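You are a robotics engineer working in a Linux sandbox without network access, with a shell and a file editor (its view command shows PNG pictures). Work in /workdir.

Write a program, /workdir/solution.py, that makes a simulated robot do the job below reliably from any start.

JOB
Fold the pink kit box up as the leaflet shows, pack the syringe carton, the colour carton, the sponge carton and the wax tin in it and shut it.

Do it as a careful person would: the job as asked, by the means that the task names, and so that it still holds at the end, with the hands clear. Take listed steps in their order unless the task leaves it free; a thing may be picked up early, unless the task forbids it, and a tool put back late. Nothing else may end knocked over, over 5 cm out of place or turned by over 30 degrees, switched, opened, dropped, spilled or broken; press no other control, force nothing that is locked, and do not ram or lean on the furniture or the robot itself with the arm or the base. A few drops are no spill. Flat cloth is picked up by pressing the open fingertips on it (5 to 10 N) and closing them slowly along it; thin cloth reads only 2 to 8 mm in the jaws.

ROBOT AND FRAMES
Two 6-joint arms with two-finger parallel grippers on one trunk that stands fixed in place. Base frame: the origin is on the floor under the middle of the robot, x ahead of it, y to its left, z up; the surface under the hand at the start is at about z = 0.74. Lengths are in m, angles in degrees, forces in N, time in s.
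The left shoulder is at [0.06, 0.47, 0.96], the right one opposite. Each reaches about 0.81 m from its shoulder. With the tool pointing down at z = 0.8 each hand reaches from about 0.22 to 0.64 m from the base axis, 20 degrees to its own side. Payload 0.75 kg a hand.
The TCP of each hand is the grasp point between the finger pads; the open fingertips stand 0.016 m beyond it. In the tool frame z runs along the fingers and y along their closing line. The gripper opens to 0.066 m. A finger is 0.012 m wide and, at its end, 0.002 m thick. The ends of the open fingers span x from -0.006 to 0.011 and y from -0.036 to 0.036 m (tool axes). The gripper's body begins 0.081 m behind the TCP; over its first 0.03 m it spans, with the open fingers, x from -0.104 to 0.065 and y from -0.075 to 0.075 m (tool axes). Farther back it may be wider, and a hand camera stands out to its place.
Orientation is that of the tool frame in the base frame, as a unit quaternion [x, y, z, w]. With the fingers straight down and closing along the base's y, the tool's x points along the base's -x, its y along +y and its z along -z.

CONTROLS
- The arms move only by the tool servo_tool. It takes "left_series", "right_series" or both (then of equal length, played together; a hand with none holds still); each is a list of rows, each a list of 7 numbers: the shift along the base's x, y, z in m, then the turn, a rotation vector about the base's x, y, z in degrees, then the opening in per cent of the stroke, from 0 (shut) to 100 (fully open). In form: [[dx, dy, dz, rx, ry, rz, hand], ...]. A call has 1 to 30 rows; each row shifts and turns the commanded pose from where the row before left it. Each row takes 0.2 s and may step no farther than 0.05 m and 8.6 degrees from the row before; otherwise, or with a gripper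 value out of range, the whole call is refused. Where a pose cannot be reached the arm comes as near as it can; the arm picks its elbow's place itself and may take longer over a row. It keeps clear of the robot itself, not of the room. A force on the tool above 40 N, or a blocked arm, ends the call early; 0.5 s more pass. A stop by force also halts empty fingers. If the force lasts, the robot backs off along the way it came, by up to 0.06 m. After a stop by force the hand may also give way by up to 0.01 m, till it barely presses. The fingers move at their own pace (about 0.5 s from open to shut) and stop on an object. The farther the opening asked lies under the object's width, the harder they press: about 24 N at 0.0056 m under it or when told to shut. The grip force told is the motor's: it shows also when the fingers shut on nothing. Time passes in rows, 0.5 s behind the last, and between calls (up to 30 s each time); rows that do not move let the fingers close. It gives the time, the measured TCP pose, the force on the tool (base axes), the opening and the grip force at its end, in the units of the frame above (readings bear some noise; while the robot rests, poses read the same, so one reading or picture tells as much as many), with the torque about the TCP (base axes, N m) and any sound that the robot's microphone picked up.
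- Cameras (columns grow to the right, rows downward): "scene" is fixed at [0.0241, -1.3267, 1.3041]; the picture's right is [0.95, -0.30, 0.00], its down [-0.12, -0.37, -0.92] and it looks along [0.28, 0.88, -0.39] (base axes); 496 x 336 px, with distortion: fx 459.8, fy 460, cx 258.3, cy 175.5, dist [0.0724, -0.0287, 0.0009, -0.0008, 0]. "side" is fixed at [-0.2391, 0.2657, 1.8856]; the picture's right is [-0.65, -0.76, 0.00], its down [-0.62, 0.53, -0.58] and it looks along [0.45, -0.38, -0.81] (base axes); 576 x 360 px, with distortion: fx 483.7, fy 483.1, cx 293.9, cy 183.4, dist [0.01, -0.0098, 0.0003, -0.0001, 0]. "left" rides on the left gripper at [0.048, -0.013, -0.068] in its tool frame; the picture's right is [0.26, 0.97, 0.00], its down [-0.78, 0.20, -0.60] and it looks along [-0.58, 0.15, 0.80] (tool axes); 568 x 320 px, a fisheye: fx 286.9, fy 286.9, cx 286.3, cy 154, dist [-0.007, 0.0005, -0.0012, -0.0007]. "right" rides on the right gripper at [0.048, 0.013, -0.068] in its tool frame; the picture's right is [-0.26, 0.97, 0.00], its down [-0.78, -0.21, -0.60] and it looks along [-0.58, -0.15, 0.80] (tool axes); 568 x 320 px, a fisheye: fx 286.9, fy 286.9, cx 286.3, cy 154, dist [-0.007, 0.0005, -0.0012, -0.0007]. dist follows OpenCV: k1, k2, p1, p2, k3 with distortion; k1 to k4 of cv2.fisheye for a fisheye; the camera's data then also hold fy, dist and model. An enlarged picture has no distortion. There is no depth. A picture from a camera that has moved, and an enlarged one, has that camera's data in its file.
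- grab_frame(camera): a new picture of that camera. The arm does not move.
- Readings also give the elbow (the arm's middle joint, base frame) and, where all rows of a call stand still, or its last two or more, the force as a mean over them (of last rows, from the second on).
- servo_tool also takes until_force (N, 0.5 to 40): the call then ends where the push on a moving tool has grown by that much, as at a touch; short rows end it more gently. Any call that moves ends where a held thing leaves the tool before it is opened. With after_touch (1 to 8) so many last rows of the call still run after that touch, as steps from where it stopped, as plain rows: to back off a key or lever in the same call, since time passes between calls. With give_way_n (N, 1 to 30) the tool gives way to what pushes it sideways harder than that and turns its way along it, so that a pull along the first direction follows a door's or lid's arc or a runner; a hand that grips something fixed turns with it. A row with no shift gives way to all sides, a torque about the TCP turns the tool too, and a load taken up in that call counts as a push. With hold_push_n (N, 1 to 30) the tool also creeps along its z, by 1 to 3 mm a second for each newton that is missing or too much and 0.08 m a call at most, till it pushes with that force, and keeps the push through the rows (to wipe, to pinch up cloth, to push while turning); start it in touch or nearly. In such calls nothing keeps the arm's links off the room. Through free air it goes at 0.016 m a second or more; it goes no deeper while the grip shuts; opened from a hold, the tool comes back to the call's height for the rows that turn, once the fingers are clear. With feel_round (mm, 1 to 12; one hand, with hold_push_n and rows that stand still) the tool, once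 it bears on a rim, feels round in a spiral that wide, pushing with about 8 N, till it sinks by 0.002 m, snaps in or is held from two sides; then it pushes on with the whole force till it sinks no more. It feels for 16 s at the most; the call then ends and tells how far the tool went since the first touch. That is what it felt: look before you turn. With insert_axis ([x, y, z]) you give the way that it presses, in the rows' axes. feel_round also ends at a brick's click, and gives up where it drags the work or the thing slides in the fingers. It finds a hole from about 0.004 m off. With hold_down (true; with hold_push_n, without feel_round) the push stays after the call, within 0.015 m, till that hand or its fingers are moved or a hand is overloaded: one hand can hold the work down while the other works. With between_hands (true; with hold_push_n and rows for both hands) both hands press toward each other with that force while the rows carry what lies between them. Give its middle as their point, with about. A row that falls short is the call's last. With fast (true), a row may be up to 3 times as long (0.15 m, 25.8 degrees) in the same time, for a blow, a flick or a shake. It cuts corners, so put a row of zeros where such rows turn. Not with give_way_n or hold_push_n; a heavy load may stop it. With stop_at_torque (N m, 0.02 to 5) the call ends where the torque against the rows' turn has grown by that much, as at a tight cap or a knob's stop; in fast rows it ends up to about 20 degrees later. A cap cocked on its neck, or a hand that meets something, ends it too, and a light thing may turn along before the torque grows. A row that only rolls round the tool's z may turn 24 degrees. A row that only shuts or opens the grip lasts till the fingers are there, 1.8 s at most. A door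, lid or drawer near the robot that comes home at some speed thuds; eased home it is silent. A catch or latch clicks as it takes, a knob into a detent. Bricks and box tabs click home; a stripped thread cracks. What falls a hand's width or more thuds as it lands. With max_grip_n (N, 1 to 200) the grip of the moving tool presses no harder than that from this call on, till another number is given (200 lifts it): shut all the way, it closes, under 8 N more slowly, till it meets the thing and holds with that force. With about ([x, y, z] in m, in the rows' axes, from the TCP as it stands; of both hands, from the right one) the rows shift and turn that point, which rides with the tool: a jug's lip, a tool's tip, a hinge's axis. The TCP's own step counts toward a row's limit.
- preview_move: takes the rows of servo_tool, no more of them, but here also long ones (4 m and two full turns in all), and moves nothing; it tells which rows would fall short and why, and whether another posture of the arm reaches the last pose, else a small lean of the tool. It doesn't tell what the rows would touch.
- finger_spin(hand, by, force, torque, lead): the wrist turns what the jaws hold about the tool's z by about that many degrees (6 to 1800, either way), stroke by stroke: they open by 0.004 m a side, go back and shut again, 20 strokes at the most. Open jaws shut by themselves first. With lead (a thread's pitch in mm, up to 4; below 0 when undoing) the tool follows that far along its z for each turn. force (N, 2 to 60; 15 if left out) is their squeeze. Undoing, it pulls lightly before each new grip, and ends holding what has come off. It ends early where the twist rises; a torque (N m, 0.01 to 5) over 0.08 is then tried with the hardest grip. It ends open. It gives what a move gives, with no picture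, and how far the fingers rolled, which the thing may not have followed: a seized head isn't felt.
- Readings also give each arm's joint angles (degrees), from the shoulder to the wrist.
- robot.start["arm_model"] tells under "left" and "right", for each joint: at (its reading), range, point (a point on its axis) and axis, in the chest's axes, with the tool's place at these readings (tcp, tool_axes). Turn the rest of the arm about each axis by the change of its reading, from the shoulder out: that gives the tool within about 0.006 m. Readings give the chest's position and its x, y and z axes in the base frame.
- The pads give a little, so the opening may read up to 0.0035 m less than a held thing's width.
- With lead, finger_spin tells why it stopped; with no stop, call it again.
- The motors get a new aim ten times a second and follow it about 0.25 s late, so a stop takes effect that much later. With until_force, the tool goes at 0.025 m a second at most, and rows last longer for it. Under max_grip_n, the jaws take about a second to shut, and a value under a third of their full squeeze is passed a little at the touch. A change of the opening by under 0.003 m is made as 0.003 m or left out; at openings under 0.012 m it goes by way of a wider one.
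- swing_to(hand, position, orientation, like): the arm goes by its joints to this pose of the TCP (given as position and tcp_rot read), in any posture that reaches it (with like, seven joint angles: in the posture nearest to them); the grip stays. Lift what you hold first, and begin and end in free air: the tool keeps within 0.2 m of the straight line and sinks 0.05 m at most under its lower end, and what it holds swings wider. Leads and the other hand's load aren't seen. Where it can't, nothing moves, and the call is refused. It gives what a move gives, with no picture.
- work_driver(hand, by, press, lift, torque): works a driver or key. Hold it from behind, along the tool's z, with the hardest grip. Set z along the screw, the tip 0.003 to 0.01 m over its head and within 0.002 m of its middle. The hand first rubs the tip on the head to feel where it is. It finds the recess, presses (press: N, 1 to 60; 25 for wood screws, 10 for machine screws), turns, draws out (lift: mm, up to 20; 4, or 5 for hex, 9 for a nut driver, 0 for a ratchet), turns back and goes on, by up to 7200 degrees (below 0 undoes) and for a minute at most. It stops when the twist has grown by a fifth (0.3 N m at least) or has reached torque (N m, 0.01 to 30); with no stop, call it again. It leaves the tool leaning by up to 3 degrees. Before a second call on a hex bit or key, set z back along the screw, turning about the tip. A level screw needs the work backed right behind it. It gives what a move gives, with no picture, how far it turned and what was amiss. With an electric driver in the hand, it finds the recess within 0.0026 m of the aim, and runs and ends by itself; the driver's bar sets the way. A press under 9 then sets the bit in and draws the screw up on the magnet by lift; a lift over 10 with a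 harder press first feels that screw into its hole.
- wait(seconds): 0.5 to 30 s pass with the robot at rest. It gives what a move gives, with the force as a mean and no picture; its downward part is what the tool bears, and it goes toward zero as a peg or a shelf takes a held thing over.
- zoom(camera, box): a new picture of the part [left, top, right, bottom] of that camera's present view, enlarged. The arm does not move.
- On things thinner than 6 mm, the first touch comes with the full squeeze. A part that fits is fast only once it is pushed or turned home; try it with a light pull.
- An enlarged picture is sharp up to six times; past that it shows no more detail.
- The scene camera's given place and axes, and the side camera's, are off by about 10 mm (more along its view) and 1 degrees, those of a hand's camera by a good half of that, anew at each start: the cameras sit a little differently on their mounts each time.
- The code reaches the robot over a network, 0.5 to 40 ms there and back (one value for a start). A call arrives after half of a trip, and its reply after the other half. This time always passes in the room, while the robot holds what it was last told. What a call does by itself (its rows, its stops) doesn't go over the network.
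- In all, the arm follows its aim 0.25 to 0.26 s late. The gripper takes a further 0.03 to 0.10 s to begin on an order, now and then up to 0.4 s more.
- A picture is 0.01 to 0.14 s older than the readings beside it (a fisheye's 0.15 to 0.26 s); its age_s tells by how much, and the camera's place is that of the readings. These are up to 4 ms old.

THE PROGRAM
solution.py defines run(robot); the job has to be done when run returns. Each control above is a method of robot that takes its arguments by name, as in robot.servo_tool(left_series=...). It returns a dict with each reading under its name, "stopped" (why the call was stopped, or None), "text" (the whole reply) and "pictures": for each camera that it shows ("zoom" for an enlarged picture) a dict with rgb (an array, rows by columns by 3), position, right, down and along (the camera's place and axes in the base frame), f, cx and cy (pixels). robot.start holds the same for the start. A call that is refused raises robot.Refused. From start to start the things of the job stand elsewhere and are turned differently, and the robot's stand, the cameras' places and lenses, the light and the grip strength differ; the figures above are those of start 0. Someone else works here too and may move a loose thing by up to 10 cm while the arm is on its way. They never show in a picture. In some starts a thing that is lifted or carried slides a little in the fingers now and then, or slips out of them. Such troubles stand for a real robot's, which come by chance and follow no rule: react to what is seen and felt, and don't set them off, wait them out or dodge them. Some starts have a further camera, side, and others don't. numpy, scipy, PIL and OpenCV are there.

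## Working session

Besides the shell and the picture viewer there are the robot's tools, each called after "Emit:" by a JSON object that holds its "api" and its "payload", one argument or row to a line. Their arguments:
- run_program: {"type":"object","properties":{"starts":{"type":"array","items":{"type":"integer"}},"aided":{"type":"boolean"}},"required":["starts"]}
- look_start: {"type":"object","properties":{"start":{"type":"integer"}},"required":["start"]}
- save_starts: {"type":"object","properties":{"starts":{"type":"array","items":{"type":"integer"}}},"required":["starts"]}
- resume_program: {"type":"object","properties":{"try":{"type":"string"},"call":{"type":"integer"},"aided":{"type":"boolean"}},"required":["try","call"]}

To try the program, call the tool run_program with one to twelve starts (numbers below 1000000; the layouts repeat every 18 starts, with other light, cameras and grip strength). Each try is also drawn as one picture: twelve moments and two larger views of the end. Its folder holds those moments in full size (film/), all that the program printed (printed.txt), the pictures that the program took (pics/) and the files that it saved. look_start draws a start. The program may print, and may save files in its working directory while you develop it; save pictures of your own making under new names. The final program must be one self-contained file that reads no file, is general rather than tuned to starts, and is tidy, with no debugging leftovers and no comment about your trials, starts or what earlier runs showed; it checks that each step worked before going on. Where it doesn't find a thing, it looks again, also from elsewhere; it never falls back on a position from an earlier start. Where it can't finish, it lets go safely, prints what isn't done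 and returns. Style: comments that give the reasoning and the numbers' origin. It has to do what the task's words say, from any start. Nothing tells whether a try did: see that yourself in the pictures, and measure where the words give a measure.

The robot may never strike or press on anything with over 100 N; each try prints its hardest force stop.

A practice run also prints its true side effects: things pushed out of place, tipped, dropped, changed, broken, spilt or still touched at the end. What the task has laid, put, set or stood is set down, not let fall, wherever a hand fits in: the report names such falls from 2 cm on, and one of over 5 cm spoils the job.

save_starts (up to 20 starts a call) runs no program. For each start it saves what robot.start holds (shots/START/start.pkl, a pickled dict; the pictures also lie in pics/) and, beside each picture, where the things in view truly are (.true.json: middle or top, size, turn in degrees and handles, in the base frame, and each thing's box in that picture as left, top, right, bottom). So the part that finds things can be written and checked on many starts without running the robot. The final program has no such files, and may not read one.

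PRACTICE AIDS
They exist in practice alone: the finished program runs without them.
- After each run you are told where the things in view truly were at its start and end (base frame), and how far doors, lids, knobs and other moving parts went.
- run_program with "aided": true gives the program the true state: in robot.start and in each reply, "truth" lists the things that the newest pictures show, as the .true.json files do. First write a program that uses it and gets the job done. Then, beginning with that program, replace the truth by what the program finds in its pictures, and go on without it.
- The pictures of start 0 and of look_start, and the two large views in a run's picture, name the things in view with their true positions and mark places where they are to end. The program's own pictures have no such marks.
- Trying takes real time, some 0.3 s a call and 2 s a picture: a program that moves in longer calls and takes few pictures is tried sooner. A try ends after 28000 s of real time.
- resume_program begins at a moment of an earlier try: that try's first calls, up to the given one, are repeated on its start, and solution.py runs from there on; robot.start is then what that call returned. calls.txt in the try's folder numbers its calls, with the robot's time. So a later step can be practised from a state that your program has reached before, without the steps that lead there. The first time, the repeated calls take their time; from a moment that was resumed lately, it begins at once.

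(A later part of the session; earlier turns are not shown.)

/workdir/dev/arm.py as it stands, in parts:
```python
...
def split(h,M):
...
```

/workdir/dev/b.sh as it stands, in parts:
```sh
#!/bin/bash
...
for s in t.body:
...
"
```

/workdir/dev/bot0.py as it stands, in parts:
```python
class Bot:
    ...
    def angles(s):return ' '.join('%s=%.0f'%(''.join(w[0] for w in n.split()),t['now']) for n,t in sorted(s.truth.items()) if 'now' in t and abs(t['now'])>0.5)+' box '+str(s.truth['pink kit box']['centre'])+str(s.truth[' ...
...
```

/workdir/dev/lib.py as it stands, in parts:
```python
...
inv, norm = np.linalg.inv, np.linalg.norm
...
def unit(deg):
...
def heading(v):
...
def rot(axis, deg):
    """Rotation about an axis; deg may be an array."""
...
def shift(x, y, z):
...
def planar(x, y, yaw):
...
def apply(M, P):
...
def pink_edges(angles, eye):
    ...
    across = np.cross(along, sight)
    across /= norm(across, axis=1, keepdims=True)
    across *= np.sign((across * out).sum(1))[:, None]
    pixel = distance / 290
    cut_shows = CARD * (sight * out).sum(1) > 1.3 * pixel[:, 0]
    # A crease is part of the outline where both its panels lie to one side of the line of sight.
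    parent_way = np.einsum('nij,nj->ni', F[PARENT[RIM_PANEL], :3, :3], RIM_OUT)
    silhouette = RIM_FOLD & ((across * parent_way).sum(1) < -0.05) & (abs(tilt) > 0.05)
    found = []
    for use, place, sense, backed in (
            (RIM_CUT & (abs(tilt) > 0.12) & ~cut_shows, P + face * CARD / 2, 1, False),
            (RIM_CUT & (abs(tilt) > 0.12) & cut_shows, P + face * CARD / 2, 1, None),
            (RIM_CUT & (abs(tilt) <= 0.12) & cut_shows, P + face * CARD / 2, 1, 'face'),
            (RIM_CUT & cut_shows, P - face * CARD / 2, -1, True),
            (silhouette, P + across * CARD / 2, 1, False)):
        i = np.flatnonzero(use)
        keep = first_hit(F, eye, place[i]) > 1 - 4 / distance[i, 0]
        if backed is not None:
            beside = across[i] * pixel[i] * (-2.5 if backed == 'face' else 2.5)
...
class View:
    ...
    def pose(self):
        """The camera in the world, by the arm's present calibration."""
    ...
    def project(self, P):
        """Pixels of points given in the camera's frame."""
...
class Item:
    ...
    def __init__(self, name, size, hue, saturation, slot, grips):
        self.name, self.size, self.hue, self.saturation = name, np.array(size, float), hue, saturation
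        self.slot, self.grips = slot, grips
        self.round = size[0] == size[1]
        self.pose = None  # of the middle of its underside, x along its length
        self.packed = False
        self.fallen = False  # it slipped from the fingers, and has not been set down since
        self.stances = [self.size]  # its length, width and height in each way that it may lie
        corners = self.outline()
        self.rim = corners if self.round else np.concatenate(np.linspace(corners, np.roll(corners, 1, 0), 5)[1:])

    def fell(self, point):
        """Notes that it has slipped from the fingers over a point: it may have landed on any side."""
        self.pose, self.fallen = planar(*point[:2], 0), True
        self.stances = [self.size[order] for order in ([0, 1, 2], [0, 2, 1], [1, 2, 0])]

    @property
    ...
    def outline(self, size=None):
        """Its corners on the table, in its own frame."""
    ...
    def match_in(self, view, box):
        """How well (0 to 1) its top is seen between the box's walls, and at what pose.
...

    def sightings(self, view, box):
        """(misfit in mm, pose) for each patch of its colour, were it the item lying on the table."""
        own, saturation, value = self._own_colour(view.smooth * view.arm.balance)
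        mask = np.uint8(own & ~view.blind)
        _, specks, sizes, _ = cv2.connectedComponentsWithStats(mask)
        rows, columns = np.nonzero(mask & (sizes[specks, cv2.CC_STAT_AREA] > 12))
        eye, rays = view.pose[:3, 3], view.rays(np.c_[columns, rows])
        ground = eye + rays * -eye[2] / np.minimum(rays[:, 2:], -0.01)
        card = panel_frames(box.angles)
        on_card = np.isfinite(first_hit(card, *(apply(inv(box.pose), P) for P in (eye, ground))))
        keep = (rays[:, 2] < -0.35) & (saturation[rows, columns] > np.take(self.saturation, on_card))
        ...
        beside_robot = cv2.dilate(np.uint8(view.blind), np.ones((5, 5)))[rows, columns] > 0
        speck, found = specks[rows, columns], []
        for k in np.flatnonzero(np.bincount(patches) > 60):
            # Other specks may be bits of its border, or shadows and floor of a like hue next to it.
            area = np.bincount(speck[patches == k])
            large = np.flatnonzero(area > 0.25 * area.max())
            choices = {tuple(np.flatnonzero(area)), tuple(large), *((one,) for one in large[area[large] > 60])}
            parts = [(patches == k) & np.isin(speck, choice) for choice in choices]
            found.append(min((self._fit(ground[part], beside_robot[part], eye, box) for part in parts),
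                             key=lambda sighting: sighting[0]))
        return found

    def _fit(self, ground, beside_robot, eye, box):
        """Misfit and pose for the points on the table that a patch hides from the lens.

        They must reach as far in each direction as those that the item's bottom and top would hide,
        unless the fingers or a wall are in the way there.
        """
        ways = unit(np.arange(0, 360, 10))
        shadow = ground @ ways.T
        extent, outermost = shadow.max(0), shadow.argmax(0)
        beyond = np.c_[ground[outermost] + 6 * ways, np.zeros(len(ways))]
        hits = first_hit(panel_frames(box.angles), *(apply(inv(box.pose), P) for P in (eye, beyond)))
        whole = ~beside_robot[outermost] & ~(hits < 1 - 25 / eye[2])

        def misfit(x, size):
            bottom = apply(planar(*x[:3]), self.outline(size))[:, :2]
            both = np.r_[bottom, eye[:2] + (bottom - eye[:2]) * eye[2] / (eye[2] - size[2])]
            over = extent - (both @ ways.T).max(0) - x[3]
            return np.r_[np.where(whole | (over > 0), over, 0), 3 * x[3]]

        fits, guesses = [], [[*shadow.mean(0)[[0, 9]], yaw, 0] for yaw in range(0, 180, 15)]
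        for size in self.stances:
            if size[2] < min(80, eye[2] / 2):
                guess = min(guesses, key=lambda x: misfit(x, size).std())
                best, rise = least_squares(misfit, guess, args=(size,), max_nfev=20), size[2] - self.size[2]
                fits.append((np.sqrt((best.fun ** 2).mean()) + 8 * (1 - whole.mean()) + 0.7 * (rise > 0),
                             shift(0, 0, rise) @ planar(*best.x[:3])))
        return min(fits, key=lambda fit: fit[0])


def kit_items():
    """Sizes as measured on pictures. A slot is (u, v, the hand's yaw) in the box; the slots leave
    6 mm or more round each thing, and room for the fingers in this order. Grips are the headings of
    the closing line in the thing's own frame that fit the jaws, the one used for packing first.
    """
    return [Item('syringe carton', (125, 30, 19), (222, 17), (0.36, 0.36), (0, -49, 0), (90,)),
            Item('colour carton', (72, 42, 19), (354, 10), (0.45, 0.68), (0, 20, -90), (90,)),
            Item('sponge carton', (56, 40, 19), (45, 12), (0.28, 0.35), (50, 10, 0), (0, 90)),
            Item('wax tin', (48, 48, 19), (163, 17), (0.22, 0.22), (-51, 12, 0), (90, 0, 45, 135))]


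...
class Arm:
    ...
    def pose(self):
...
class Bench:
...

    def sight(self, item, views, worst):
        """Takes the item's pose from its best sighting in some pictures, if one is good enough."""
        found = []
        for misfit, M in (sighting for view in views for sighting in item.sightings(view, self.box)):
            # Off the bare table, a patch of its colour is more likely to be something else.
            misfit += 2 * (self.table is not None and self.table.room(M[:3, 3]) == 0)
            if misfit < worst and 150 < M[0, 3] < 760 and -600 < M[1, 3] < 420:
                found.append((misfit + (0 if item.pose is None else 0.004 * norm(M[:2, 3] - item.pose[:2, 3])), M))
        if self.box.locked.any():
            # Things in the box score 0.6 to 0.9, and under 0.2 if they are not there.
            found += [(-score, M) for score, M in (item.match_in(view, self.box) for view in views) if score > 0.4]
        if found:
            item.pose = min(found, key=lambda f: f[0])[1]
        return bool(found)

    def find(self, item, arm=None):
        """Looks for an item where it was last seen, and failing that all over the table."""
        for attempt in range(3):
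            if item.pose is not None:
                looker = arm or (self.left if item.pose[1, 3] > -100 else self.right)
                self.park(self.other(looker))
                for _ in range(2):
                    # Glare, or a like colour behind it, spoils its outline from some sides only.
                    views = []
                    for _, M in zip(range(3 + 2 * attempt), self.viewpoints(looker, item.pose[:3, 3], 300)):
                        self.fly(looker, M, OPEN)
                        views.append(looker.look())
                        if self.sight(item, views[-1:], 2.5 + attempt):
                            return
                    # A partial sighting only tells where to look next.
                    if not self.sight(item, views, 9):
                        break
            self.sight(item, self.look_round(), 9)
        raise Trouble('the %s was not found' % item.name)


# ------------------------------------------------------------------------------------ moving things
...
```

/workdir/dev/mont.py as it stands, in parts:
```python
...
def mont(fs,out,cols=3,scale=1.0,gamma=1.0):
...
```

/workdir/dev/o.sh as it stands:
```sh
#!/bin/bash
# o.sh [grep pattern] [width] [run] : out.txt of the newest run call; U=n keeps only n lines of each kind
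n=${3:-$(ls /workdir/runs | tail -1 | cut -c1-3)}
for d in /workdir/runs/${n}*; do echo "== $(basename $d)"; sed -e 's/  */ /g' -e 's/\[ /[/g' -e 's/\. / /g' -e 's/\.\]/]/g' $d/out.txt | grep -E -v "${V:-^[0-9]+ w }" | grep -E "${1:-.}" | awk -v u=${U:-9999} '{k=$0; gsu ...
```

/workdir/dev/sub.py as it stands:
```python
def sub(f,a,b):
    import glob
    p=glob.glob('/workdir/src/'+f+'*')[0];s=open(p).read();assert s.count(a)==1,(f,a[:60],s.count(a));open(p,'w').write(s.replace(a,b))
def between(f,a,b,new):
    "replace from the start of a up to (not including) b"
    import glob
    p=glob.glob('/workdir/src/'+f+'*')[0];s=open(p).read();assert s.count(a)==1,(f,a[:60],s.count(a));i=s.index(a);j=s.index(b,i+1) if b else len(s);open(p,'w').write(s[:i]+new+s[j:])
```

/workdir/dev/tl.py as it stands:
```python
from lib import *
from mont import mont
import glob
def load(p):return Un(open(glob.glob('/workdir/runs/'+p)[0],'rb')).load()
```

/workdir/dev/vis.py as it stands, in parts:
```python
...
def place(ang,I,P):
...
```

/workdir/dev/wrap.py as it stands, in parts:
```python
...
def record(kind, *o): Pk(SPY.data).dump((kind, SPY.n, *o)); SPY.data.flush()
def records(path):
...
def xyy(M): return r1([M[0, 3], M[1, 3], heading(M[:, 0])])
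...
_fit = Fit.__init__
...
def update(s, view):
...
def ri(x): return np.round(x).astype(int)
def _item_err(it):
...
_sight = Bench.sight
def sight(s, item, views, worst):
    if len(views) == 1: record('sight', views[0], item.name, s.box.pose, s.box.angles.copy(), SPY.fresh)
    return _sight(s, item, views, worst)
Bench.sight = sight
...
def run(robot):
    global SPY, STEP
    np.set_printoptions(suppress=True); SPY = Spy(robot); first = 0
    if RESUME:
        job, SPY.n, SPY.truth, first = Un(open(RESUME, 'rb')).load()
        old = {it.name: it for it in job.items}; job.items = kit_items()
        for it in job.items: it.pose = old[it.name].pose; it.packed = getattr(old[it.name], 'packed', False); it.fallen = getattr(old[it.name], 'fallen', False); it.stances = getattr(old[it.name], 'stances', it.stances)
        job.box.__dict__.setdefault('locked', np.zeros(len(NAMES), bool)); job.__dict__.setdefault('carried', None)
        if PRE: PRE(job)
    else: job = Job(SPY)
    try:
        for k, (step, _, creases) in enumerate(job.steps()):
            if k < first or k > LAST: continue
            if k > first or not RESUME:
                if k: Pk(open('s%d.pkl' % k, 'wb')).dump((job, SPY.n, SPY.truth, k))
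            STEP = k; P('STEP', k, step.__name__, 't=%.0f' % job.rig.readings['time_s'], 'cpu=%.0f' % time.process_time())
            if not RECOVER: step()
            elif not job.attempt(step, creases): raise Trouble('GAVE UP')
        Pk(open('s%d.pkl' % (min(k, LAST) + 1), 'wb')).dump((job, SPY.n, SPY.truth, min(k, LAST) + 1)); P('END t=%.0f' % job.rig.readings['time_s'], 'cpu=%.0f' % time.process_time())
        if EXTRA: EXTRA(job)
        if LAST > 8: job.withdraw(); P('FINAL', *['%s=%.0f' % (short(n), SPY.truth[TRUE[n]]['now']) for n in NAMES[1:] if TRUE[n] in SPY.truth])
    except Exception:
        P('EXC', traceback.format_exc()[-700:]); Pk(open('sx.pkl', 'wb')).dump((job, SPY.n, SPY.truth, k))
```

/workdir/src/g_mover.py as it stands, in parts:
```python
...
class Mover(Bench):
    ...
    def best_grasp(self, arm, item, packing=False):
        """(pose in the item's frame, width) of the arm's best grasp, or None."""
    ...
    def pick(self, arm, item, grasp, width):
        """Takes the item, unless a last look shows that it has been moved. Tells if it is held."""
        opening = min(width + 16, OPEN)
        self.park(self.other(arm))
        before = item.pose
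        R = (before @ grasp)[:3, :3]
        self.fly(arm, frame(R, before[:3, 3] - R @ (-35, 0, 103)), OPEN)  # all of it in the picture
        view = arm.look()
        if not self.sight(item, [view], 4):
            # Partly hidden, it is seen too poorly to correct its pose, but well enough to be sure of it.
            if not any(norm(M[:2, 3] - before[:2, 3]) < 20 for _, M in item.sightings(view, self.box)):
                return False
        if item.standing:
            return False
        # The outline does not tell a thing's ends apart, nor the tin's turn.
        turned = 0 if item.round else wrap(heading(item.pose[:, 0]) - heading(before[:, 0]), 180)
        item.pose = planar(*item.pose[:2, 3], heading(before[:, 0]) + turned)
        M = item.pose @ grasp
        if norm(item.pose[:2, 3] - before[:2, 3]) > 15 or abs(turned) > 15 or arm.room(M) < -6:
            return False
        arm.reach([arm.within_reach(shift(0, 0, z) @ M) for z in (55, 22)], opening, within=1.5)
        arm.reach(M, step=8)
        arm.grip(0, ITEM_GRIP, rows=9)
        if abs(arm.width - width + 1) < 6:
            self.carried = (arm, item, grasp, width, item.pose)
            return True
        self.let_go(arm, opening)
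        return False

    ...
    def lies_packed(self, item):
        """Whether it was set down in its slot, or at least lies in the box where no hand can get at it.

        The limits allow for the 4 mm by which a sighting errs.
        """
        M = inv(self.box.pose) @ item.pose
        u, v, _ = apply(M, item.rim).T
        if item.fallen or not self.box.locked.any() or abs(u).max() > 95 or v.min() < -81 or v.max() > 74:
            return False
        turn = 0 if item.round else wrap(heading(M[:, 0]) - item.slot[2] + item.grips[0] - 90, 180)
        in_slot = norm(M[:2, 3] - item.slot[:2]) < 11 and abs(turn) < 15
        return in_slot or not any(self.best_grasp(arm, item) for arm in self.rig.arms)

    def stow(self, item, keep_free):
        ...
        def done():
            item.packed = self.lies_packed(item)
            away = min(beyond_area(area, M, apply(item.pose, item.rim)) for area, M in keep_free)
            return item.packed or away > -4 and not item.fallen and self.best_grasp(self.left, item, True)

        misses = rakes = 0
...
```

```bash
cd /workdir/dev; U=3 ./o.sh 'TROUBLE|EXC|FINAL|LOST|False|rake|passed|LEAFLET' 230
```

```text
== 091_start54
1143 FINAL fw=89 wt=88 iw=91 bw=87 lid=93 flap=87 fs=90 ffe=90 fbe=92 fw=95 ns=90 nfe=90 nbe=89 nw=96
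== 091_start55
1043 FINAL fw=89 wt=89 iw=90 bw=87 lid=92 flap=87 fs=91 ffe=90 fbe=92 fw=96 ns=91 nfe=90 nbe=89 nw=97
== 091_start56
1178 FINAL fw=89 wt=88 iw=92 bw=87 lid=92 flap=87 fs=90 ffe=90 fbe=92 fw=94 ns=90 nfe=90 nbe=89 nw=93
== 091_start57
793 pick syr l False at [528 231 41] err [6 -5.3 0.6] lean 0 w 45.9 G 0.1
997 FINAL fw=89 wt=88 iw=91 bw=87 lid=92 flap=87 fs=91 ffe=90 fbe=92 fw=94 ns=91 nfe=90 nbe=89 nw=96
== 091_start58
1076 FINAL fw=89 wt=88 iw=91 bw=87 lid=92 flap=87 fs=91 ffe=90 fbe=92 fw=95 ns=90 nfe=90 nbe=89 nw=95
== 091_start59
99 pick syr l False at [500 79 165] err [-5.4 -0.2 0.4] lean 15 w 46.4 G 0.0
999 FINAL fw=89 wt=87 iw=92 bw=87 lid=92 flap=87 fs=90 ffe=90 fbe=92 fw=94 ns=90 nfe=90 nbe=89 nw=93
== 091_start60
1000 pick spo l False at [286 203 1] err [10 -4.3 0.7] lean 0 w 66.0 G 0.0
1160 FINAL fw=89 wt=88 iw=92 bw=87 lid=93 flap=87 fs=90 ffe=90 fbe=92 fw=91 ns=90 nfe=90 nbe=89 nw=96
== 091_start62
1090 FINAL fw=89 wt=88 iw=92 bw=87 lid=93 flap=87 fs=89 ffe=90 fbe=93 fw=95 ns=89 nfe=90 nbe=89 nw=94
== 091_start63
876 LEAFLET [0.631, -0.19, 0.873] -100.0 ['raise_panel', 'f', 'draw_arc', 'hover', 'look'] None None
1076 haul LOST
1252 TROUBLE Trouble('the lid stands open by 10 degrees') shut_lid<attempt
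1264 FINAL fw=89 wt=87 iw=92 bw=87 lid=91 flap=88 fs=91 ffe=90 fbe=89 fw=96 ns=91 nfe=90 nbe=89 nw=96
== 091_start65
1016 haul LOST
1145 FINAL fw=89 wt=87 iw=92 bw=87 lid=92 flap=87 fs=90 ffe=90 fbe=92 fw=96 ns=90 nfe=90 nbe=89 nw=92
== 091_start66
93 haul LOST
597 LEAFLET [0.62, -0.323, 0.873] -93.0 ['park', 'fly', 'travel', 'reach', 'move'] [0.2966, -0.3941, 0.9946] [0.2821, 0.346, 0.997]
613 pick spo l False at [538 155 150] err [83.5 -29.3 -0.5] lean 0 w 56.0 G 0.1
1740 TROUBLE Trouble('the lid stands open by 8 degrees') shut_lid<attempt
1749 FINAL fw=89 wt=87 iw=92 bw=87 lid=91 flap=88 fs=89 ffe=90 fbe=89 fw=96 ns=89 nfe=90 nbe=90 nw=93
== 091_start67
120 pick syr r False at [537 29 34] err [-2.4 -7.7 0.4] lean 15 w 66.0 G 0.0
1094 FINAL fw=89 wt=91 iw=88 bw=87 lid=92 flap=87 fs=89 ffe=90 fbe=92 fw=93 ns=89 nfe=90 nbe=89 nw=93
```

```bash
cd /workdir/dev; f() { sed -e 's/  */ /g' -e 's/\[ /[/g' | cut -c1-150; }; awk '$1>=1060 && $1<=1200' ../runs/091_start63/out.txt | grep -v ' w [lr] ' | f | head -40; echo; awk '$1>=1225' ../runs/091_start63/out.txt | f; echo ======; awk '$1>=1725' ../runs/091_start66/out.txt | f; echo =====; awk '$1>=545 && $1<=600' ../runs/091_start66/out.txt | f; ls -la ../runs/091_start63/ | head -30
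```

```text
1065 pick wax l True at [307 252 150] err [3.8 -2.3 0. ] lean 0 w 47.0 G 7.4
1070 ! servo_tool stopped in row 11 (left hand): the held thing left the tool; the commanded pose is now the measured one
1076 haul LOST
1138 pick wax l True at [345 157 149] err [8.4 -10.2 0. ] lean 0 w 45.1 G 6.9
1152 bring [248 204 -90]
1160 see r ok 351/0.84 [406 50 1] err [3.7 -2.9 -0.2]
1160 watched_pose [405.8 50.2 0.8]
1168 pick wax l True at [247 208 61] err [7. 0.9 0. ] lean 10 w 44.2 G 5.6
1175 see r ok 338/0.83 [406 51 1] err [3.7 -2.1 -0.2]
1175 watched_pose [405.7 51. 0.8]
1184 bring [353 62 46]
1186 STEP 8 shut_lid t=3146 cpu=104

1226 w l tip [1 44 98] miss [-1 -2 1] F [0 0 1] w 35.8 G 0 tuck_flap
1233 w l tip [-1 34 96] miss [1 -3 2] F [-2 3 3] w 36.2 G 1 tuck_flap
1234 w l tip [-1 23 92] miss [1 -1 2] F [-2 4 3] w 36.5 G 1 tuck_flap
1235 w l tip [-1 17 89] miss [1 0 2] F [-2 5 2] w 36.5 G 2 tuck_flap
1236 w l tip [-1 19 81] miss [1 3 -1] F [1 0 2] w 34.6 G 2 tuck_flap
1237 w l tip [-1 19 78] miss [1 5 -8] F [-2 3 10] w 34.6 G 2 tuck_flap
1238 w l tip [-4 37 65] miss [4 1 3] F [-2 1 2] w 55.4 G 1 tuck_flap
1239 w l tip [-3 40 60] miss [2 1 1] F [-2 2 2] w 55.4 G 0 tuck_flap
1240 w l tip [0 41 56] miss [0 1 -2] F [2 -3 0] w 55.4 G 0 tuck_flap
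1241 w l tip [0 41 53] miss [0 1 -3] F [1 -3 0] w 55.0 G 0 tuck_flap
1252 see l ok 171/0.70 [397 56 2] err [-7.9 -3.6 -0.5] wt=90(87) bw=90(87) lid=80(91)
1252 TROUBLE Trouble('the lid stands open by 10 degrees') shut_lid<attempt
1256 see l ok 111/0.67 [406 57 1] err [0.8 -2.8 -0.6] wt=90(87) bw=96(87)?10 lid=80(91)?25 flap=87(88)?25 fbe=84(89) fw=97(96)?22
1259 see l ok 131/0.83 [407 50 1] err [1.6 -10.1 -0.7] wt=90(87) bw=98(87) lid=81(91) flap=87(88)?25 fbe=84(89) fw=84(96)?18 nbe=90(89)?16
1261 see l ok 202/0.90 [406 57 1] err [1.3 -2.9 -0.6] wt=90(87) bw=94(87) lid=87(91) flap=55(88) fw=83(-)?18 nbe=89(89)?15
1263 see l ok 122/0.85 [408 58 1] err [3.4 -2.5 -0.6] wt=90(87) lid=87(91) flap=55(88) fw=83(96)?18 nbe=86(-)?14
1264 END t=3336 cpu=112
1264 FINAL fw=89 wt=87 iw=92 bw=87 lid=91 flap=88 fs=91 ffe=90 fbe=89 fw=96 ns=91 nfe=90 nbe=89 nw=96
======
1725 w l tip [-4 41 60] miss [4 0 1] F [-2 2 2] w 55.8 G 0 tuck_flap
1726 w l tip [-3 41 56] miss [3 0 -2] F [1 -3 0] w 55.8 G 0 tuck_flap
1727 w l tip [-1 41 52] miss [1 0 -2] F [2 -2 0] w 55.8 G 0 tuck_flap
1740 see l ok 167/0.72 [321 24 0] err [-5.9 -6.2 -0.6] wt=90(87) bw=91(87) lid=81(91) nw=86(93)
1740 TROUBLE Trouble('the lid stands open by 8 degrees') shut_lid<attempt
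1744 see l ok 174/0.68 [330 25 -1] err [2.6 -5.1 -1.6] wt=90(87) bw=100(87) lid=79(91) flap=87(88)?25 fbe=93(89)?4 fw=89(96)?21 nw=86(93)?4
1746 see l ok 175/0.88 [329 24 0] err [2.1 -5.6 -0.8] wt=90(87) bw=94(87) lid=82(91) flap=61(88) fw=88(-)?20 nw=86(93)?4
1748 see l ok 91/0.81 [332 24 0] err [4.4 -5.6 -0.7] wt=90(87) lid=84(91) flap=66(88) fw=88(96)?20 nw=86(93)?4
1749 END t=3623 cpu=120
1749 FINAL fw=89 wt=87 iw=92 bw=87 lid=91 flap=88 fs=89 ffe=90 fbe=89 fw=96 ns=89 nfe=90 nbe=90 nw=93
=====
545 w r tip [-93 -2 14] miss [-1 2 1] F [0 1 0] w 65.5 G 0 draw_arc
549 w r tip [-57 0 1] miss [0 0 2] F [-1 0 16] w 65.0 G 0 press
550 w r tip [-57 0 1] miss [0 0 2] F [-1 2 13] w 65.0 G 0 press
551 w r tip [-59 -1 2] miss [1 1 2] F [-1 0 14] w 49.0 G 0 push_edge
553 w r tip [-64 -2 2] miss [7 2 1] F [-5 -2 16] w 18.7 G 5 push_edge
559 draw_arc ns 60 to 152
562 see r ok 443/0.94 [433 -114 -17] err [4.4 -8.1 -1. ] iw=-2(0)?4 ns=80(82) nfe=-10(-1)?12 nbe=-0(-1)
562 best_place [400 -80 -16] room 20
564 see r ok 229/0.91 [434 -114 -17] err [5.7 -7.9 -0.9] iw=-2(0)?4 nfe=-4(-1)?7
575 see r ok 208/0.91 [401 -77 -16] err [6. -9.4 -0.8] nfe=-4(-1)?7
575 carry [401, -77, -16]
578 see r ok 123/0.85 [402 -77 -16] err [6.7 -9.2 -0.9] nfe=-1(-1)
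579 w r tip [-88 -1 24] miss [3 1 -2] F [1 1 0] w 66.0 G 0 draw_arc
583 w r tip [-50 -1 2] miss [-1 1 2] F [-2 -1 12] w 65.0 G 0 press
585 w r tip [-50 -1 1] miss [-1 1 2] F [-2 -1 16] w 64.8 G 0 press
587 w r tip [-60 -2 3] miss [10 2 -1] F [-5 -5 17] w 19.0 G 6 push_edge
593 draw_arc ns 81 to 160
595 see r ok 441/0.94 [439 -87 -18] err [5.5 -7.8 -1.3] ns=84(85) nfe=-10(-1)?12 nbe=-1(-1)
595 best_place [400 -80 -16] room 20
597 LEAFLET [0.62, -0.323, 0.873] -93.0 ['park', 'fly', 'travel', 'reach', 'move'] [0.2966, -0.3941, 0.9946] [0.2821, 0.346, 0.997]
total 198552
drwxr-xr-x   4 agent agent      4096 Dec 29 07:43 .
drwxr-xr-x 146 agent agent      4096 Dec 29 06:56 ..
-rw-r--r--   1 agent agent     29680 Jan  1  1970 calls.txt
-rw-r--r--   1 agent agent 101317284 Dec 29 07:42 data.pkl
drwxr-xr-x   2 agent agent      4096 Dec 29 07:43 film
-rw-r--r--   1 agent agent   1315802 Jan  1  1970 film.png
-rw-r--r--   1 agent agent     27874 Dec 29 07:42 out.txt
drwxr-xr-x   2 agent agent     20480 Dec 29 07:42 pics
-rw-r--r--   1 agent agent        44 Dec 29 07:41 printed.txt
-rw-r--r--   1 agent agent  10040572 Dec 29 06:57 s1.pkl
-rw-r--r--   1 agent agent  10040932 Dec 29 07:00 s2.pkl
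-rw-r--r--   1 agent agent  10040948 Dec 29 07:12 s3.pkl
-rw-r--r--   1 agent agent  10040959 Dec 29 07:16 s4.pkl
-rw-r--r--   1 agent agent  10040959 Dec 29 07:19 s5.pkl
-rw-r--r--   1 agent agent  10040962 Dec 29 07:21 s6.pkl
-rw-r--r--   1 agent agent  10040912 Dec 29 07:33 s7.pkl
-rw-r--r--   1 agent agent  10041150 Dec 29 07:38 s8.pkl
-rw-r--r--   1 agent agent  10041136 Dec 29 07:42 s9.pkl
-rw-r--r--   1 agent agent    136260 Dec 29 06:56 solution.py
-rw-r--r--   1 agent agent  10041111 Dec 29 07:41 t1252.pkl
```

```bash
cd /workdir/runs/091_start63/pics; ls | awk -F_ '$1>=1060' | grep png | tr '\n' ' '; python3 - <<'EOF'
import sys; sys.path.insert(0,'/workdir/dev')
from tl import *
for k in (1,6,7):
    job,n,T,_=load('091_start63/s%d.pkl'%k); print(n,T.get('box leaflet'), xyy(job.rig.leaflet.pose))
for r in records('/workdir/runs/091_start63/data.pkl'):
    if r[0]=='sight' and r[1]>1060 and r[3]=='wax tin':
        t=r[6].get('wax tin'); print(r[1], t and (t['centre'], t.get('tilt')))
EOF
```

```text
1072_right.png 1084_left.png 1086_left.png 1088_left.png 1092_left.png 1093_right.png 1095_left.png 1109_right.png 1122_left.png 1124_left.png 1127_left.png 1128_right.png 1130_left.png 1149_left.png 1151_left.png 1153_left.png 1156_left.png 1158_left.png 1160_left.png 1163_left.png 1165_left.png 1167_left.png 1170_left.png 1172_left.png 1174_left.png 1178_left.png 1181_left.png 1183_left.png 1185_left.png 1187_left.png 1190_right.png 1192_right.png 1194_right.png 1196_right.png 1199_left.png 1201_left.png 1204_left.png 1206_left.png 1226_left.png 1228_left.png 1231_left.png 1232_right.png 1234_left.png 1247_right.png 1258_left.png 1261_left.png 1266_right.png 1276_right.png 1278_right.png 1296_left.png 1325_left.png 1329_left.png 1333_left.png 1335_left.png 1337_left.png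 66 {'name': 'box leaflet', 'centre': [0.626, -0.19, 0.873], 'size': [0.42, 0.193, 0.265], 'yaw': -101.0, 'tilt': 0, 'foot_top_z': [0.74, 1.005]} [ 526.3 -175.6   79.1]
666 {'name': 'box leaflet', 'centre': [0.626, -0.19, 0.873], 'size': [0.42, 0.193, 0.265], 'yaw': -101.0, 'tilt': 0, 'foot_top_z': [0.74, 1.005]} [ 526.3 -175.6   79.1]
941 {'name': 'box leaflet', 'centre': [0.631, -0.19, 0.873], 'size': [0.42, 0.193, 0.265], 'yaw': -100.0, 'tilt': 0, 'foot_top_z': [0.74, 1.005]} [ 526.3 -175.6   79.1]
1078 ([0.337, 0.167, 0.764], 81)
1080 ([0.337, 0.167, 0.764], 81)
1082 ([0.337, 0.167, 0.764], 81)
1085 ([0.337, 0.167, 0.764], 81)
1087 ([0.337, 0.167, 0.764], 81)
1089 ([0.337, 0.167, 0.764], 81)
1092 ([0.337, 0.167, 0.764], 81)
1094 ([0.337, 0.167, 0.764], 81)
1096 ([0.337, 0.167, 0.764], 81)
1099 ([0.337, 0.167, 0.764], 81)
1101 ([0.337, 0.167, 0.764], 81)
1103 ([0.337, 0.167, 0.764], 81)
1106 ([0.337, 0.167, 0.764], 81)
1127 ([0.337, 0.167, 0.764], 81)
1129 ([0.337, 0.167, 0.764], 81)
1132 ([0.337, 0.167, 0.764], 81)
1134 ([0.337, 0.167, 0.764], 81)
1154 ([0.24, 0.207, 0.764], 81)
1156 ([0.24, 0.207, 0.764], 81)
1162 ([0.24, 0.207, 0.764], 81)
1186 ([0.343, 0.07, 0.767], 81)
```

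```bash
cd /workdir/dev; cat > /tmp/e.py <<'EOF'
from sub import *
sub('d_', """        self.stances = [self.size]  # its length, width and height in each way that it may lie
        corners = self.outline()
""", """        corners = self.outline()
        self.stances = [np.r_[corners, corners + self.size[2] * Z]]  # its corners in each way that it may lie
""")
sub('d_', """        self.stances = [self.size[order] for order in ([0, 1, 2], [0, 2, 1], [1, 2, 0])]
""", """        centred = self.stances[0] - self.size[2] / 2 * Z
        self.stances = [centred[:, order] + self.size[order[2]] / 2 * Z for order in ([0, 1, 2], [0, 2, 1], [1, 2, 0])]
""")
between('d_', "        def misfit(x, size):", "        return min(fits, key=lambda fit: fit[0])", '''        def misfit(x, corners):
            P = apply(planar(*x[:3]), corners)
            hidden = eye[:2] + (P - eye)[:, :2] * eye[2] / (eye[2] - P[:, 2:])
            over = extent - (hidden @ ways.T).max(0) - x[3]
            return np.r_[np.where(whole | (over > 0), over, 0), 3 * x[3]]

        fits, guesses = [], [[*shadow.mean(0)[[0, 9]], yaw, 0] for yaw in range(0, 180, 15)]
        for corners in self.stances:
            rise = corners[:, 2].max() - self.size[2]
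            if rise < 1 or rise + self.size[2] < min(80, eye[2] / 2):
                guess = min(guesses, key=lambda x: misfit(x, corners).std())
                best = least_squares(misfit, guess, args=(corners,), max_nfev=20)
                fits.append((np.sqrt((best.fun ** 2).mean()) + 8 * (1 - whole.mean()) + 0.7 * (rise > 1),
                             shift(0, 0, rise) @ planar(*best.x[:3])))
''')
sub('d_', "They must reach as far in each direction as those that the item's bottom and top would hide,\n        unless the fingers", "They must reach as far in each direction as those that the item's corners would hide,\n        unless the fingers")
EOF
PYTHONPATH=.:$PYTHONPATH python3 /tmp/e.py; ./b.sh; cat > /tmp/a.py <<'EOF'
from tl import *
job,n,T,_=load('091_start63/s8.pkl'); box=job.box
it=kit_items()[3]; it.fell((0,0,0)); allst=it.stances
ims=[]
for r in records('/workdir/runs/091_start63/data.pkl'):
    if r[0]=='sight' and r[1]>1060 and r[3]=='wax tin':
        v=r[2]; box.pose=r[4]; box.angles=r[5]; t=r[6].get('wax tin'); c=np.array(t['centre'])*1000-(0,0,740)
        out=[]
        for st in (allst[:1],allst[1:2]):
            it.stances=st
            S=[(m,M) for m,M in it.sightings(v,box) if norm(M[:2,3]-c[:2])<50]
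            out.append([(round(float(m),1),ri(M[:2,3]-c[:2]).tolist(),round(heading(M[:,0]))) for m,M in S])
        print(r[1],*out,round(float(it.match_in(v,box)[0]),2),t['yaw'])
        p=v.project(apply(inv(v.pose),c)).astype(int); im=cv2.copyMakeBorder(v.rgb[...,::-1],60,60,60,60,0)
        if r[1] in (1078,1080,1082,1085,1127,1134,1154,1162,1186): ims.append(im[p[1]:p[1]+120,p[0]:p[0]+120])
mont(ims,'/workdir/v/m.png',5,2)
EOF
PYTHONPATH=.:$PYTHONPATH python3 /tmp/a.py
```

```text
1078 [(4.9, [8, 7], 17)] [(3.7, [3, -2], -4)] 0.0 173.0
1080 [(5.3, [10, -3], 143)] [(4.1, [3, -4], -7)] 0.0 173.0
1082 [(3.2, [2, 7], 11)] [(3.2, [3, -3], -4)] 0.0 173.0
1085 [(4.8, [6, -8], -7)] [(4.3, [5, -2], 179)] 0.0 173.0
1087 [(5.0, [10, -7], -10)] [(3.5, [4, -3], 172)] 0.0 173.0
1089 [(5.3, [3, 2], 92)] [(3.7, [4, -3], -7)] 0.0 173.0
1092 [(2.1, [6, -10], 0)] [(2.0, [5, -2], -2)] 0.0 173.0
1094 [(5.0, [10, -6], 35)] [(3.4, [3, -3], 173)] 0.0 173.0
1096 [(5.1, [2, 2], 8)] [(4.0, [4, -4], -6)] 0.0 173.0
1099 [(3.3, [5, -9], -1)] [(3.1, [5, -2], -2)] 0.0 173.0
1101 [(5.0, [11, -6], -2)] [(3.3, [4, -3], 172)] 0.0 173.0
1103 [(4.4, [2, 2], 8)] [(3.4, [3, -4], -6)] 0.0 173.0
1106 [(3.8, [5, -9], 110)] [(3.5, [5, -3], 179)] 0.0 173.0
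1127 [(5.3, [10, -8], -12)] [(3.8, [3, -3], 173)] 0.0 173.0
1129 [(5.5, [3, 0], 18)] [(3.5, [4, -4], -7)] 0.0 173.0
1132 [(1.9, [6, -10], 149)] [(1.9, [5, -2], 1)] 0.0 173.0
1134 [(3.1, [8, -10], 5)] [(2.7, [4, -1], 177)] 0.0 173.0
1154 [(2.3, [9, 0], 45)] [(2.0, [3, -2], 117)] 0.0 -65.0
1156 [(2.3, [9, -1], 61)] [(2.0, [3, -2], 117)] 0.0 -65.0
1162 [(2.9, [7, 1], 149)] [(2.0, [3, -2], 116)] 0.0 -65.0
1186 [(4.6, [10, 1], 152)] [(2.2, [6, -1], 97)] 0.51 -80.0
```

View /workdir/v/m.png

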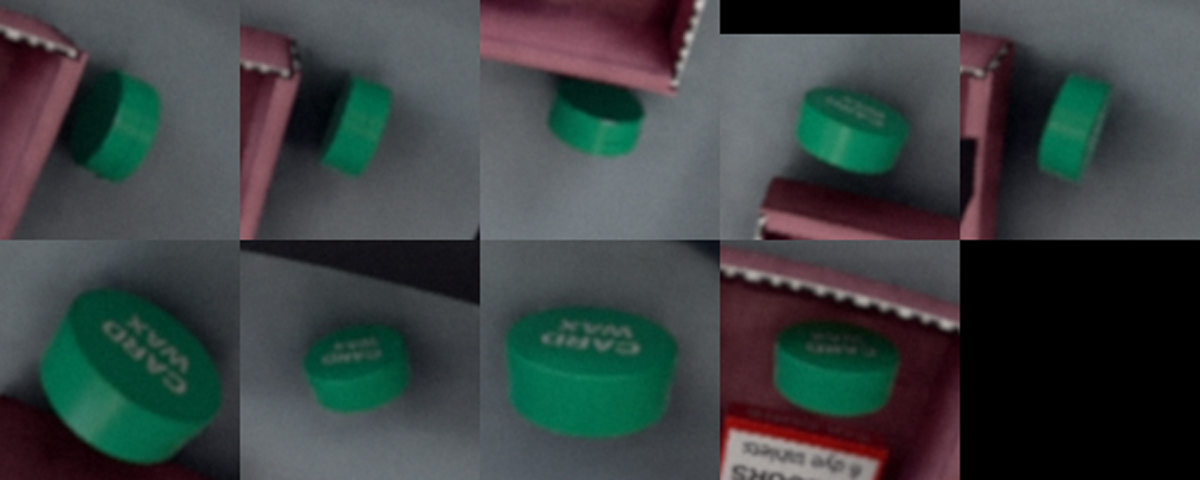

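```bash
cd /workdir/dev; cat > /tmp/a.py <<'EOF'
from tl import *
job,n,T,_=load('091_start63/s8.pkl'); box=job.box
it=kit_items()[3]
R=[r for r in records('/workdir/runs/091_start63/data.pkl') if r[0]=='sight' and r[1]>1060 and r[3]=='wax tin']
R=[r for r in R if r[1] in (1078,1080,1082,1085,1089,1092,1134,1154,1162,1186)]
for d,h,lean in ((48,19,0),(48,19,9),(48,19,-9),(46,19,0),(46,19,9),(46,19,-9),(45,18,9),(45,18,-9),(44,19,9),(44,19,-9)):
    o=np.c_[d/2*unit(np.arange(0,360,15)),np.zeros(24)]; P=np.r_[o-h/2*Z,o+h/2*Z]@rot(X,90+lean).T; P[:,2]-=P[:,2].min(); it.stances=[P]; out=[]
    for r in R:
        v=r[2]; box.pose=r[4]; box.angles=r[5]; t=r[6].get('wax tin'); c=np.array(t['centre'])*1000-(0,0,740)
        out+=[round(float(m)-.7,1) for m,M in it.sightings(v,box) if norm(M[:2,3]-c[:2])<50]
    print(d,h,lean,out)
print(t)
EOF
PYTHONPATH=.:$PYTHONPATH python3 /tmp/a.py
```

```text
48 19 0 [3.0, 3.4, 2.5, 3.6, 3.0, 1.3, 2.0, 1.3, 1.3, 1.5]
48 19 9 [2.2, 3.4, 1.9, 2.8, 2.5, 0.4, 3.3, 0.3, 0.3, 2.4]
48 19 -9 [2.2, 3.4, 1.9, 2.8, 2.5, 2.5, 3.3, 2.5, 2.5, 1.6]
46 19 0 [2.9, 3.6, 2.4, 3.6, 3.0, 1.4, 2.1, 1.3, 1.2, 1.4]
46 19 9 [2.1, 3.3, 1.8, 2.9, 2.4, 0.7, 3.2, 0.5, 0.4, 2.3]
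46 19 -9 [2.1, 3.3, 1.8, 2.9, 2.4, 2.5, 3.2, 2.5, 2.4, 1.3]
45 18 9 [2.2, 3.5, 1.9, 3.2, 2.5, 1.0, 3.5, 0.8, 0.7, 2.1]
45 18 -9 [2.2, 3.5, 1.9, 3.2, 2.5, 2.7, 3.5, 2.7, 2.5, 1.3]
44 19 9 [2.3, 3.7, 2.0, 3.3, 2.7, 1.1, 3.3, 1.0, 0.9, 2.3]
44 19 -9 [2.3, 3.7, 2.0, 3.3, 2.7, 2.5, 3.3, 2.5, 2.3, 1.3]
{'name': 'wax tin', 'centre': [0.343, 0.07, 0.767], 'size': [0.048, 0.048, 0.019], 'yaw': -80.0, 'tilt': 81, 'foot_top_z': [0.739, 0.794]}
```

```bash
cd /workdir/dev; cat > /tmp/e.py <<'EOF'
from sub import *
sub('d_', """        self.stances = [centred[:, order] + self.size[order[2]] / 2 * Z for order in ([0, 1, 2], [0, 2, 1], [1, 2, 0])]
""", """        self.stances[1:] = [centred[:, order] + self.size[order[2]] / 2 * Z
                            for order in ([0, 2, 1], [1, 2, 0]) if self.size[order[2]] < 80]
""")
sub('d_', '''    def sightings(self, view, box):
        """(misfit in mm, pose) for each patch of its colour, were it the item lying on the table."""
''', '''    def likeliest_stance(self, views, box):
        """On which side it has landed, by pictures from several sides.

        One outline may deceive, but with a wrong height each picture puts it in another place.
        """
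        def doubt(stance):
            found = [(misfit, *M[:2, 3]) for view in views for misfit, M in self.sightings(view, box, [stance])
                     if norm(M[:2, 3] - self.pose[:2, 3]) < 40]
            return np.mean(found, 0)[0] + 0.5 * norm(np.std(found, 0)[1:]) if found else np.inf

        flat_in_box = box.locked.any() and any(self.match_in(view, box)[0] > 0.6 for view in views)
        return self.stances[0] if flat_in_box else min(self.stances, key=doubt)

    def sightings(self, view, box, stances):
        """(misfit in mm, pose) for each patch of its colour, were it the item lying on the table."""
''')
sub('d_', """            found.append(min((self._fit(ground[part], beside_robot[part], eye, box) for part in parts),
                             key=lambda sighting: sighting[0]))
""", """            found.append(min((self._fit(ground[part], beside_robot[part], eye, box, stance)
                              for part in parts for stance in stances), key=lambda sighting: sighting[0]))
""")
sub('d_', "def _fit(self, ground, beside_robot, eye, box):", "def _fit(self, ground, beside_robot, eye, box, corners):")
between('d_', "        def misfit(x, corners):", "\n\ndef kit_items", '''        def misfit(x):
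            P = apply(planar(*x[:3]), corners)
            hidden = eye[:2] + (P - eye)[:, :2] * eye[2] / (eye[2] - P[:, 2:])
            over = extent - (hidden @ ways.T).max(0) - x[3]
            return np.r_[np.where(whole | (over > 0), over, 0), 3 * x[3]]

        guess = min(([*shadow.mean(0)[[0, 9]], yaw, 0] for yaw in range(0, 180, 15)), key=lambda x: misfit(x).std())
        best, rise = least_squares(misfit, guess, max_nfev=20), corners[:, 2].max() - self.size[2]
        # What is hidden counts against a sighting, and so does a stance on an edge, which is rare.
        return (np.sqrt((best.fun ** 2).mean()) + 8 * (1 - whole.mean()) + 0.7 * (rise > 1),
                shift(0, 0, rise) @ planar(*best.x[:3]))
''')
sub('f_', "def sight(self, item, views, worst):", "def sight(self, item, views, worst, stances=None):")
sub('f_', """        found = []
        for misfit, M in (sighting for view in views for sighting in item.sightings(view, self.box)):
""", """        found, stances = [], stances or item.stances
        for misfit, M in (sighting for view in views for sighting in item.sightings(view, self.box, stances)):
""")
sub('f_', "        if self.box.locked.any():\n            # Things in", "        if self.box.locked.any() and stances[0] is item.stances[0]:\n            # Things in")
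sub('f_', """                        if self.sight(item, views[-1:], 2.5 + attempt):
                            return
""", """                        if len(item.stances) == 1 and self.sight(item, views[-1:], 2.5 + attempt):
                            return
""")
sub('f_', """                    if not self.sight(item, views, 9):
                        break
""", """                    if not self.sight(item, views, 9):
                        break
                    if len(item.stances) > 1 and self.sight(item, views, 3.5 + attempt,
                                                            [item.likeliest_stance(views, self.box)]):
                        return
""")
sub('g_', "for _, M in item.sightings(view, self.box)):", "for _, M in item.sightings(view, self.box, item.stances)):")
sub('g_', """        if item.fallen or not self.box.locked.any() or abs(u).max() > 95 or v.min() < -81 or v.max() > 74:
            return False
""", """        inside = self.box.locked.any() and abs(u).max() < 95 and v.min() > -81 and v.max() < 74
        if item.fallen or item.standing or not inside:
            return False
""")
sub('g_', """            return item.packed or away > -4 and not item.fallen and self.best_grasp(self.left, item, True)
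""", """            ready = away > -4 and not item.fallen and not item.standing
            return item.packed or ready and self.best_grasp(self.left, item, True)
""")
s=open('wrap.py').read()
s=s.replace("def sight(s, item, views, worst):","def sight(s, item, views, worst, stances=None):").replace("return _sight(s, item, views, worst)","""ok = _sight(s, item, views, worst, stances)
    if stances: t = SPY.fresh.get(item.name, {}); P('stance', item.name[:3], ok, 'h=%.0f' % stances[0][:, 2].max(), ri(xyy(item.pose)), 'err', _item_err(item), 'true tilt', t.get('tilt'), t.get('centre')); record('stance', views, item.name, s.box.pose, s.box.angles.copy(), SPY.fresh)
    return ok""").replace("; it.stances = getattr(old[it.name], 'stances', it.stances)","; len(getattr(old[it.name], 'stances', [0])) > 1 and (it.fell((0, 0)), it.__dict__.update(pose=old[it.name].pose, fallen=old[it.name].fallen))")
open('wrap.py','w').write(s)
EOF
PYTHONPATH=.:$PYTHONPATH python3 /tmp/e.py; ./b.sh; grep -n "outline(" ../src/*.py; grep -n -B3 -A3 "item.sightings(view, self.box, item" ../src/g_mover.py
cat > /tmp/a.py <<'EOF'
from tl import *
for run,lo,hi in (('091_start63',1076,1190),('091_start65',1016,1100),('091_start66',93,200),('091_start58',0,1100),('091_start55',0,1100)):
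    job,n,T,_=load(run+'/s8.pkl'); box=job.box
    R=[r for r in records('/workdir/runs/%s/data.pkl'%run) if r[0]=='sight' and lo<r[1]<hi]
    # groups of successive views of the same thing at the same true place
    for key,g in itertools.groupby(R,key=lambda r:(r[3],tuple((r[6].get(r[3]) or {'centre':[0]})['centre']))):
        g=list(g)
        if len(g)<2 or len(key[1])<3: continue
        for i in range(0,len(g)-1,3):
            part=g[i:i+3]
            it=[x for x in kit_items() if x.name==key[0]][0]; it.fell(np.array(key[1])*1000)
            box.pose=part[-1][4]; box.angles=part[-1][5]; out=[]
            for st in it.stances:
                f=[(m,*M[:2,3]) for r in part for m,M in it.sightings(r[2],box,[st]) if norm(M[:2,3]-it.pose[:2,3])<40]
                out.append('%.1f+%.1f'%(np.mean(f,0)[0],.5*norm(np.std(f,0)[1:])) if f else '-')
            print(run[4:],part[0][1],len(part),key[0][:3],'tilt',part[0][6][key[0]].get('tilt'),out,'h',it.likeliest_stance([r[2] for r in part],box)[:,2].max())
EOF
PYTHONPATH=.:$PYTHONPATH python3 /tmp/a.py
```

```text
../src/d_things.py:13:        corners = self.outline()
../src/d_things.py:29:    def outline(self, size=None):
../src/d_things.py:239:            corners = apply(item.pose, item.outline(item.size + 40))
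112-        view = arm.look()
113-        if not self.sight(item, [view], 4):
114-            # Partly hidden, it is seen too poorly to correct its pose, but well enough to be sure of it.
115:            if not any(norm(M[:2, 3] - before[:2, 3]) < 20 for _, M in item.sightings(view, self.box, item.stances)):
116-                return False
117-        if item.standing:
118-            return False
start63 1078 3 wax tilt 81 ['4.5+3.0', '3.7+0.3', '3.7+0.3'] h 48.0
start63 1085 3 wax tilt 81 ['5.1+2.8', '3.8+0.4', '3.8+0.4'] h 48.0
start63 1092 3 wax tilt 81 ['4.1+3.0', '3.1+0.5', '3.1+0.5'] h 48.0
start63 1099 3 wax tilt 81 ['4.2+2.8', '3.3+0.3', '3.3+0.3'] h 48.0
start63 1106 3 wax tilt 81 ['4.9+2.7', '3.6+0.4', '3.6+0.4'] h 48.0
start63 1132 2 wax tilt 81 ['2.5+0.7', '2.3+0.2', '2.3+0.2'] h 48.0
start63 1154 3 wax tilt 81 ['2.5+0.7', '2.0+0.1', '2.0+0.1'] h 48.0
start65 1018 3 wax tilt 0 ['0.5+0.5', '5.0+5.3', '5.0+5.3'] h 19.0
start65 1042 3 wax tilt 0 ['0.4+0.2', '3.4+1.9', '3.4+1.9'] h 19.0
start66 95 3 wax tilt 0 ['1.3+0.7', '4.8+1.1', '4.8+1.1'] h 19.0
start66 124 2 wax tilt 0 ['1.5+0.3', '4.9+1.8', '4.9+1.8'] h 19.0
start66 128 2 syr tilt 0 ['1.5+0.3', '4.7+1.0'] h 19.0
start66 159 2 spo tilt 0 ['1.2+0.2', '6.4+2.1', '5.0+4.4'] h 19.0
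start58 50 2 syr tilt 0 ['0.5+0.2', '3.9+0.8'] h 19.0
start58 75 2 spo tilt 0 ['0.5+0.2', '4.3+2.2', '3.8+3.7'] h 19.0
start58 98 2 wax tilt 0 ['0.4+0.2', '2.6+2.2', '2.6+2.2'] h 19.0
start58 395 2 spo tilt 0 ['0.7+0.2', '4.8+3.2', '3.9+4.8'] h 19.0
start58 881 2 syr tilt 0 ['0.7+0.4', '3.8+2.3'] h 19.0
start58 914 2 col tilt 0 ['0.7+0.4', '5.4+3.2', '6.3+6.6'] h 19.0
start58 948 2 spo tilt 0 ['0.6+0.2', '4.2+2.2', '3.8+3.7'] h 19.0
start58 978 2 wax tilt 0 ['0.5+0.3', '3.2+2.5', '3.2+2.5'] h 19.0
start55 48 2 wax tilt 0 ['1.1+0.1', '4.2+0.6', '4.2+0.6'] h 19.0
start55 69 2 col tilt 0 ['0.9+0.2', '5.5+2.7', '6.4+5.2'] h 19.0
start55 316 2 spo tilt 0 ['0.6+0.3', '4.8+2.6', '4.1+4.3'] h 19.0
start55 845 2 syr tilt 0 ['1.7+0.2', '4.6+1.0'] h 19.0
start55 881 2 col tilt 0 ['0.9+0.2', '6.6+0.6', '5.9+1.2'] h 19.0
start55 908 2 spo tilt 0 ['0.6+0.2', '4.2+2.2', '3.7+3.6'] h 19.0
start55 937 2 wax tilt 0 ['0.5+0.3', '3.9+1.3', '3.9+1.3'] h 19.0
```

```bash
cd /workdir/runs/091_start66; ls pics | grep scene.png | awk -F_ '$1>=480 && $1<=720' | tr '\n' ' '; sed -n 572,598p calls.txt | tr '\n' ';'; ls pics | grep -c png; cat pics/$(ls pics | grep scene.json | sed -n 100p) | head -c 600
```

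```text
480_scene.png 484_scene.png 488_scene.png 492_scene.png 496_scene.png 500_scene.png 504_scene.png 508_scene.png 512_scene.png 516_scene.png 520_scene.png 524_scene.png 528_scene.png 532_scene.png 536_scene.png 540_scene.png 548_scene.png 552_scene.png 556_scene.png 560_scene.png 564_scene.png 568_scene.png 576_scene.png 580_scene.png 584_scene.png 588_scene.png 596_scene.png 600_scene.png 604_scene.png 608_scene.png 612_scene.png 620_scene.png 624_scene.png 628_scene.png 632_scene.png 636_scene.png 640_scene.png 644_scene.png 652_scene.png 656_scene.png 660_scene.png 664_scene.png 668_scene.png 672_scene.png 680_scene.png 684_scene.png 688_scene.png 692_scene.png 700_scene.png 704_scene.png 708_scene.png 712_scene.png 720_scene.png 572 1171.2 s servo_tool;573 1171.2 s grab_frame;574 1175.0 s servo_tool;575 1175.0 s grab_frame;576 1179.2 s servo_tool;577 1179.2 s grab_frame;578 1179.3 s grab_frame;579 1180.6 s servo_tool;580 1182.0 s servo_tool;581 1182.0 s grab_frame;582 1183.3 s servo_tool;583 1184.9 s servo_tool;584 1186.2 s servo_tool;585 1186.3 s grab_frame;586 1192.8 s servo_tool;587 1193.8 s servo_tool;588 1224.3 s wait;589 1225.5 s servo_tool;590 1226.4 s servo_tool;591 1229.0 s servo_tool;592 1230.7 s servo_tool;593 1230.7 s grab_frame;594 1234.7 s servo_tool;595 1234.7 s grab_frame;596 1240.0 s servo_tool;597 1240.0 s grab_frame;598 1243.2 s servo_tool;564
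{"position": [-0.3272, 0.4578, 1.2451], "right": [-0.6442, -0.7648, 0.0], "down": [-0.3109, 0.2618, -0.9137], "along": [0.6988, -0.5886, -0.4065], "f": 459.8, "cx": 258.3, "cy": 175.5, "fy": 460.0, "dist": [0.0724, -0.0287, 0.0009, -0.0008, 0], "model": "radial", "age_s": 0.119}
```

```bash
cd /workdir/runs/091_start66/pics; python3 - <<'EOF'
import sys; sys.path.insert(0,'/workdir/dev')
from mont import *
import glob
fs=sorted(glob.glob('*_scene.png'),key=lambda f:int(f.split('_')[0]))
calls=[int(l.split()[0]) for l in open('../calls.txt') if 'grab_frame' in l]
al=sorted([f for f in glob.glob('*.png') if not f.startswith('000')],key=lambda f:int(f.split('_')[0]))
print(len(calls),len(al))
m=[(c,f) for c,f in zip(calls,al) if 'scene' in f and 548<c<602]; print(m)
mont([f for c,f in m][-9:],'/workdir/v/m.png',3,0.9)
EOF
```

```text
560 560
[(549, '576_scene.png'), (553, '580_scene.png'), (557, '584_scene.png'), (561, '588_scene.png'), (569, '596_scene.png'), (573, '600_scene.png'), (577, '604_scene.png'), (581, '608_scene.png'), (585, '612_scene.png'), (593, '620_scene.png'), (597, '624_scene.png'), (601, '628_scene.png')]
```

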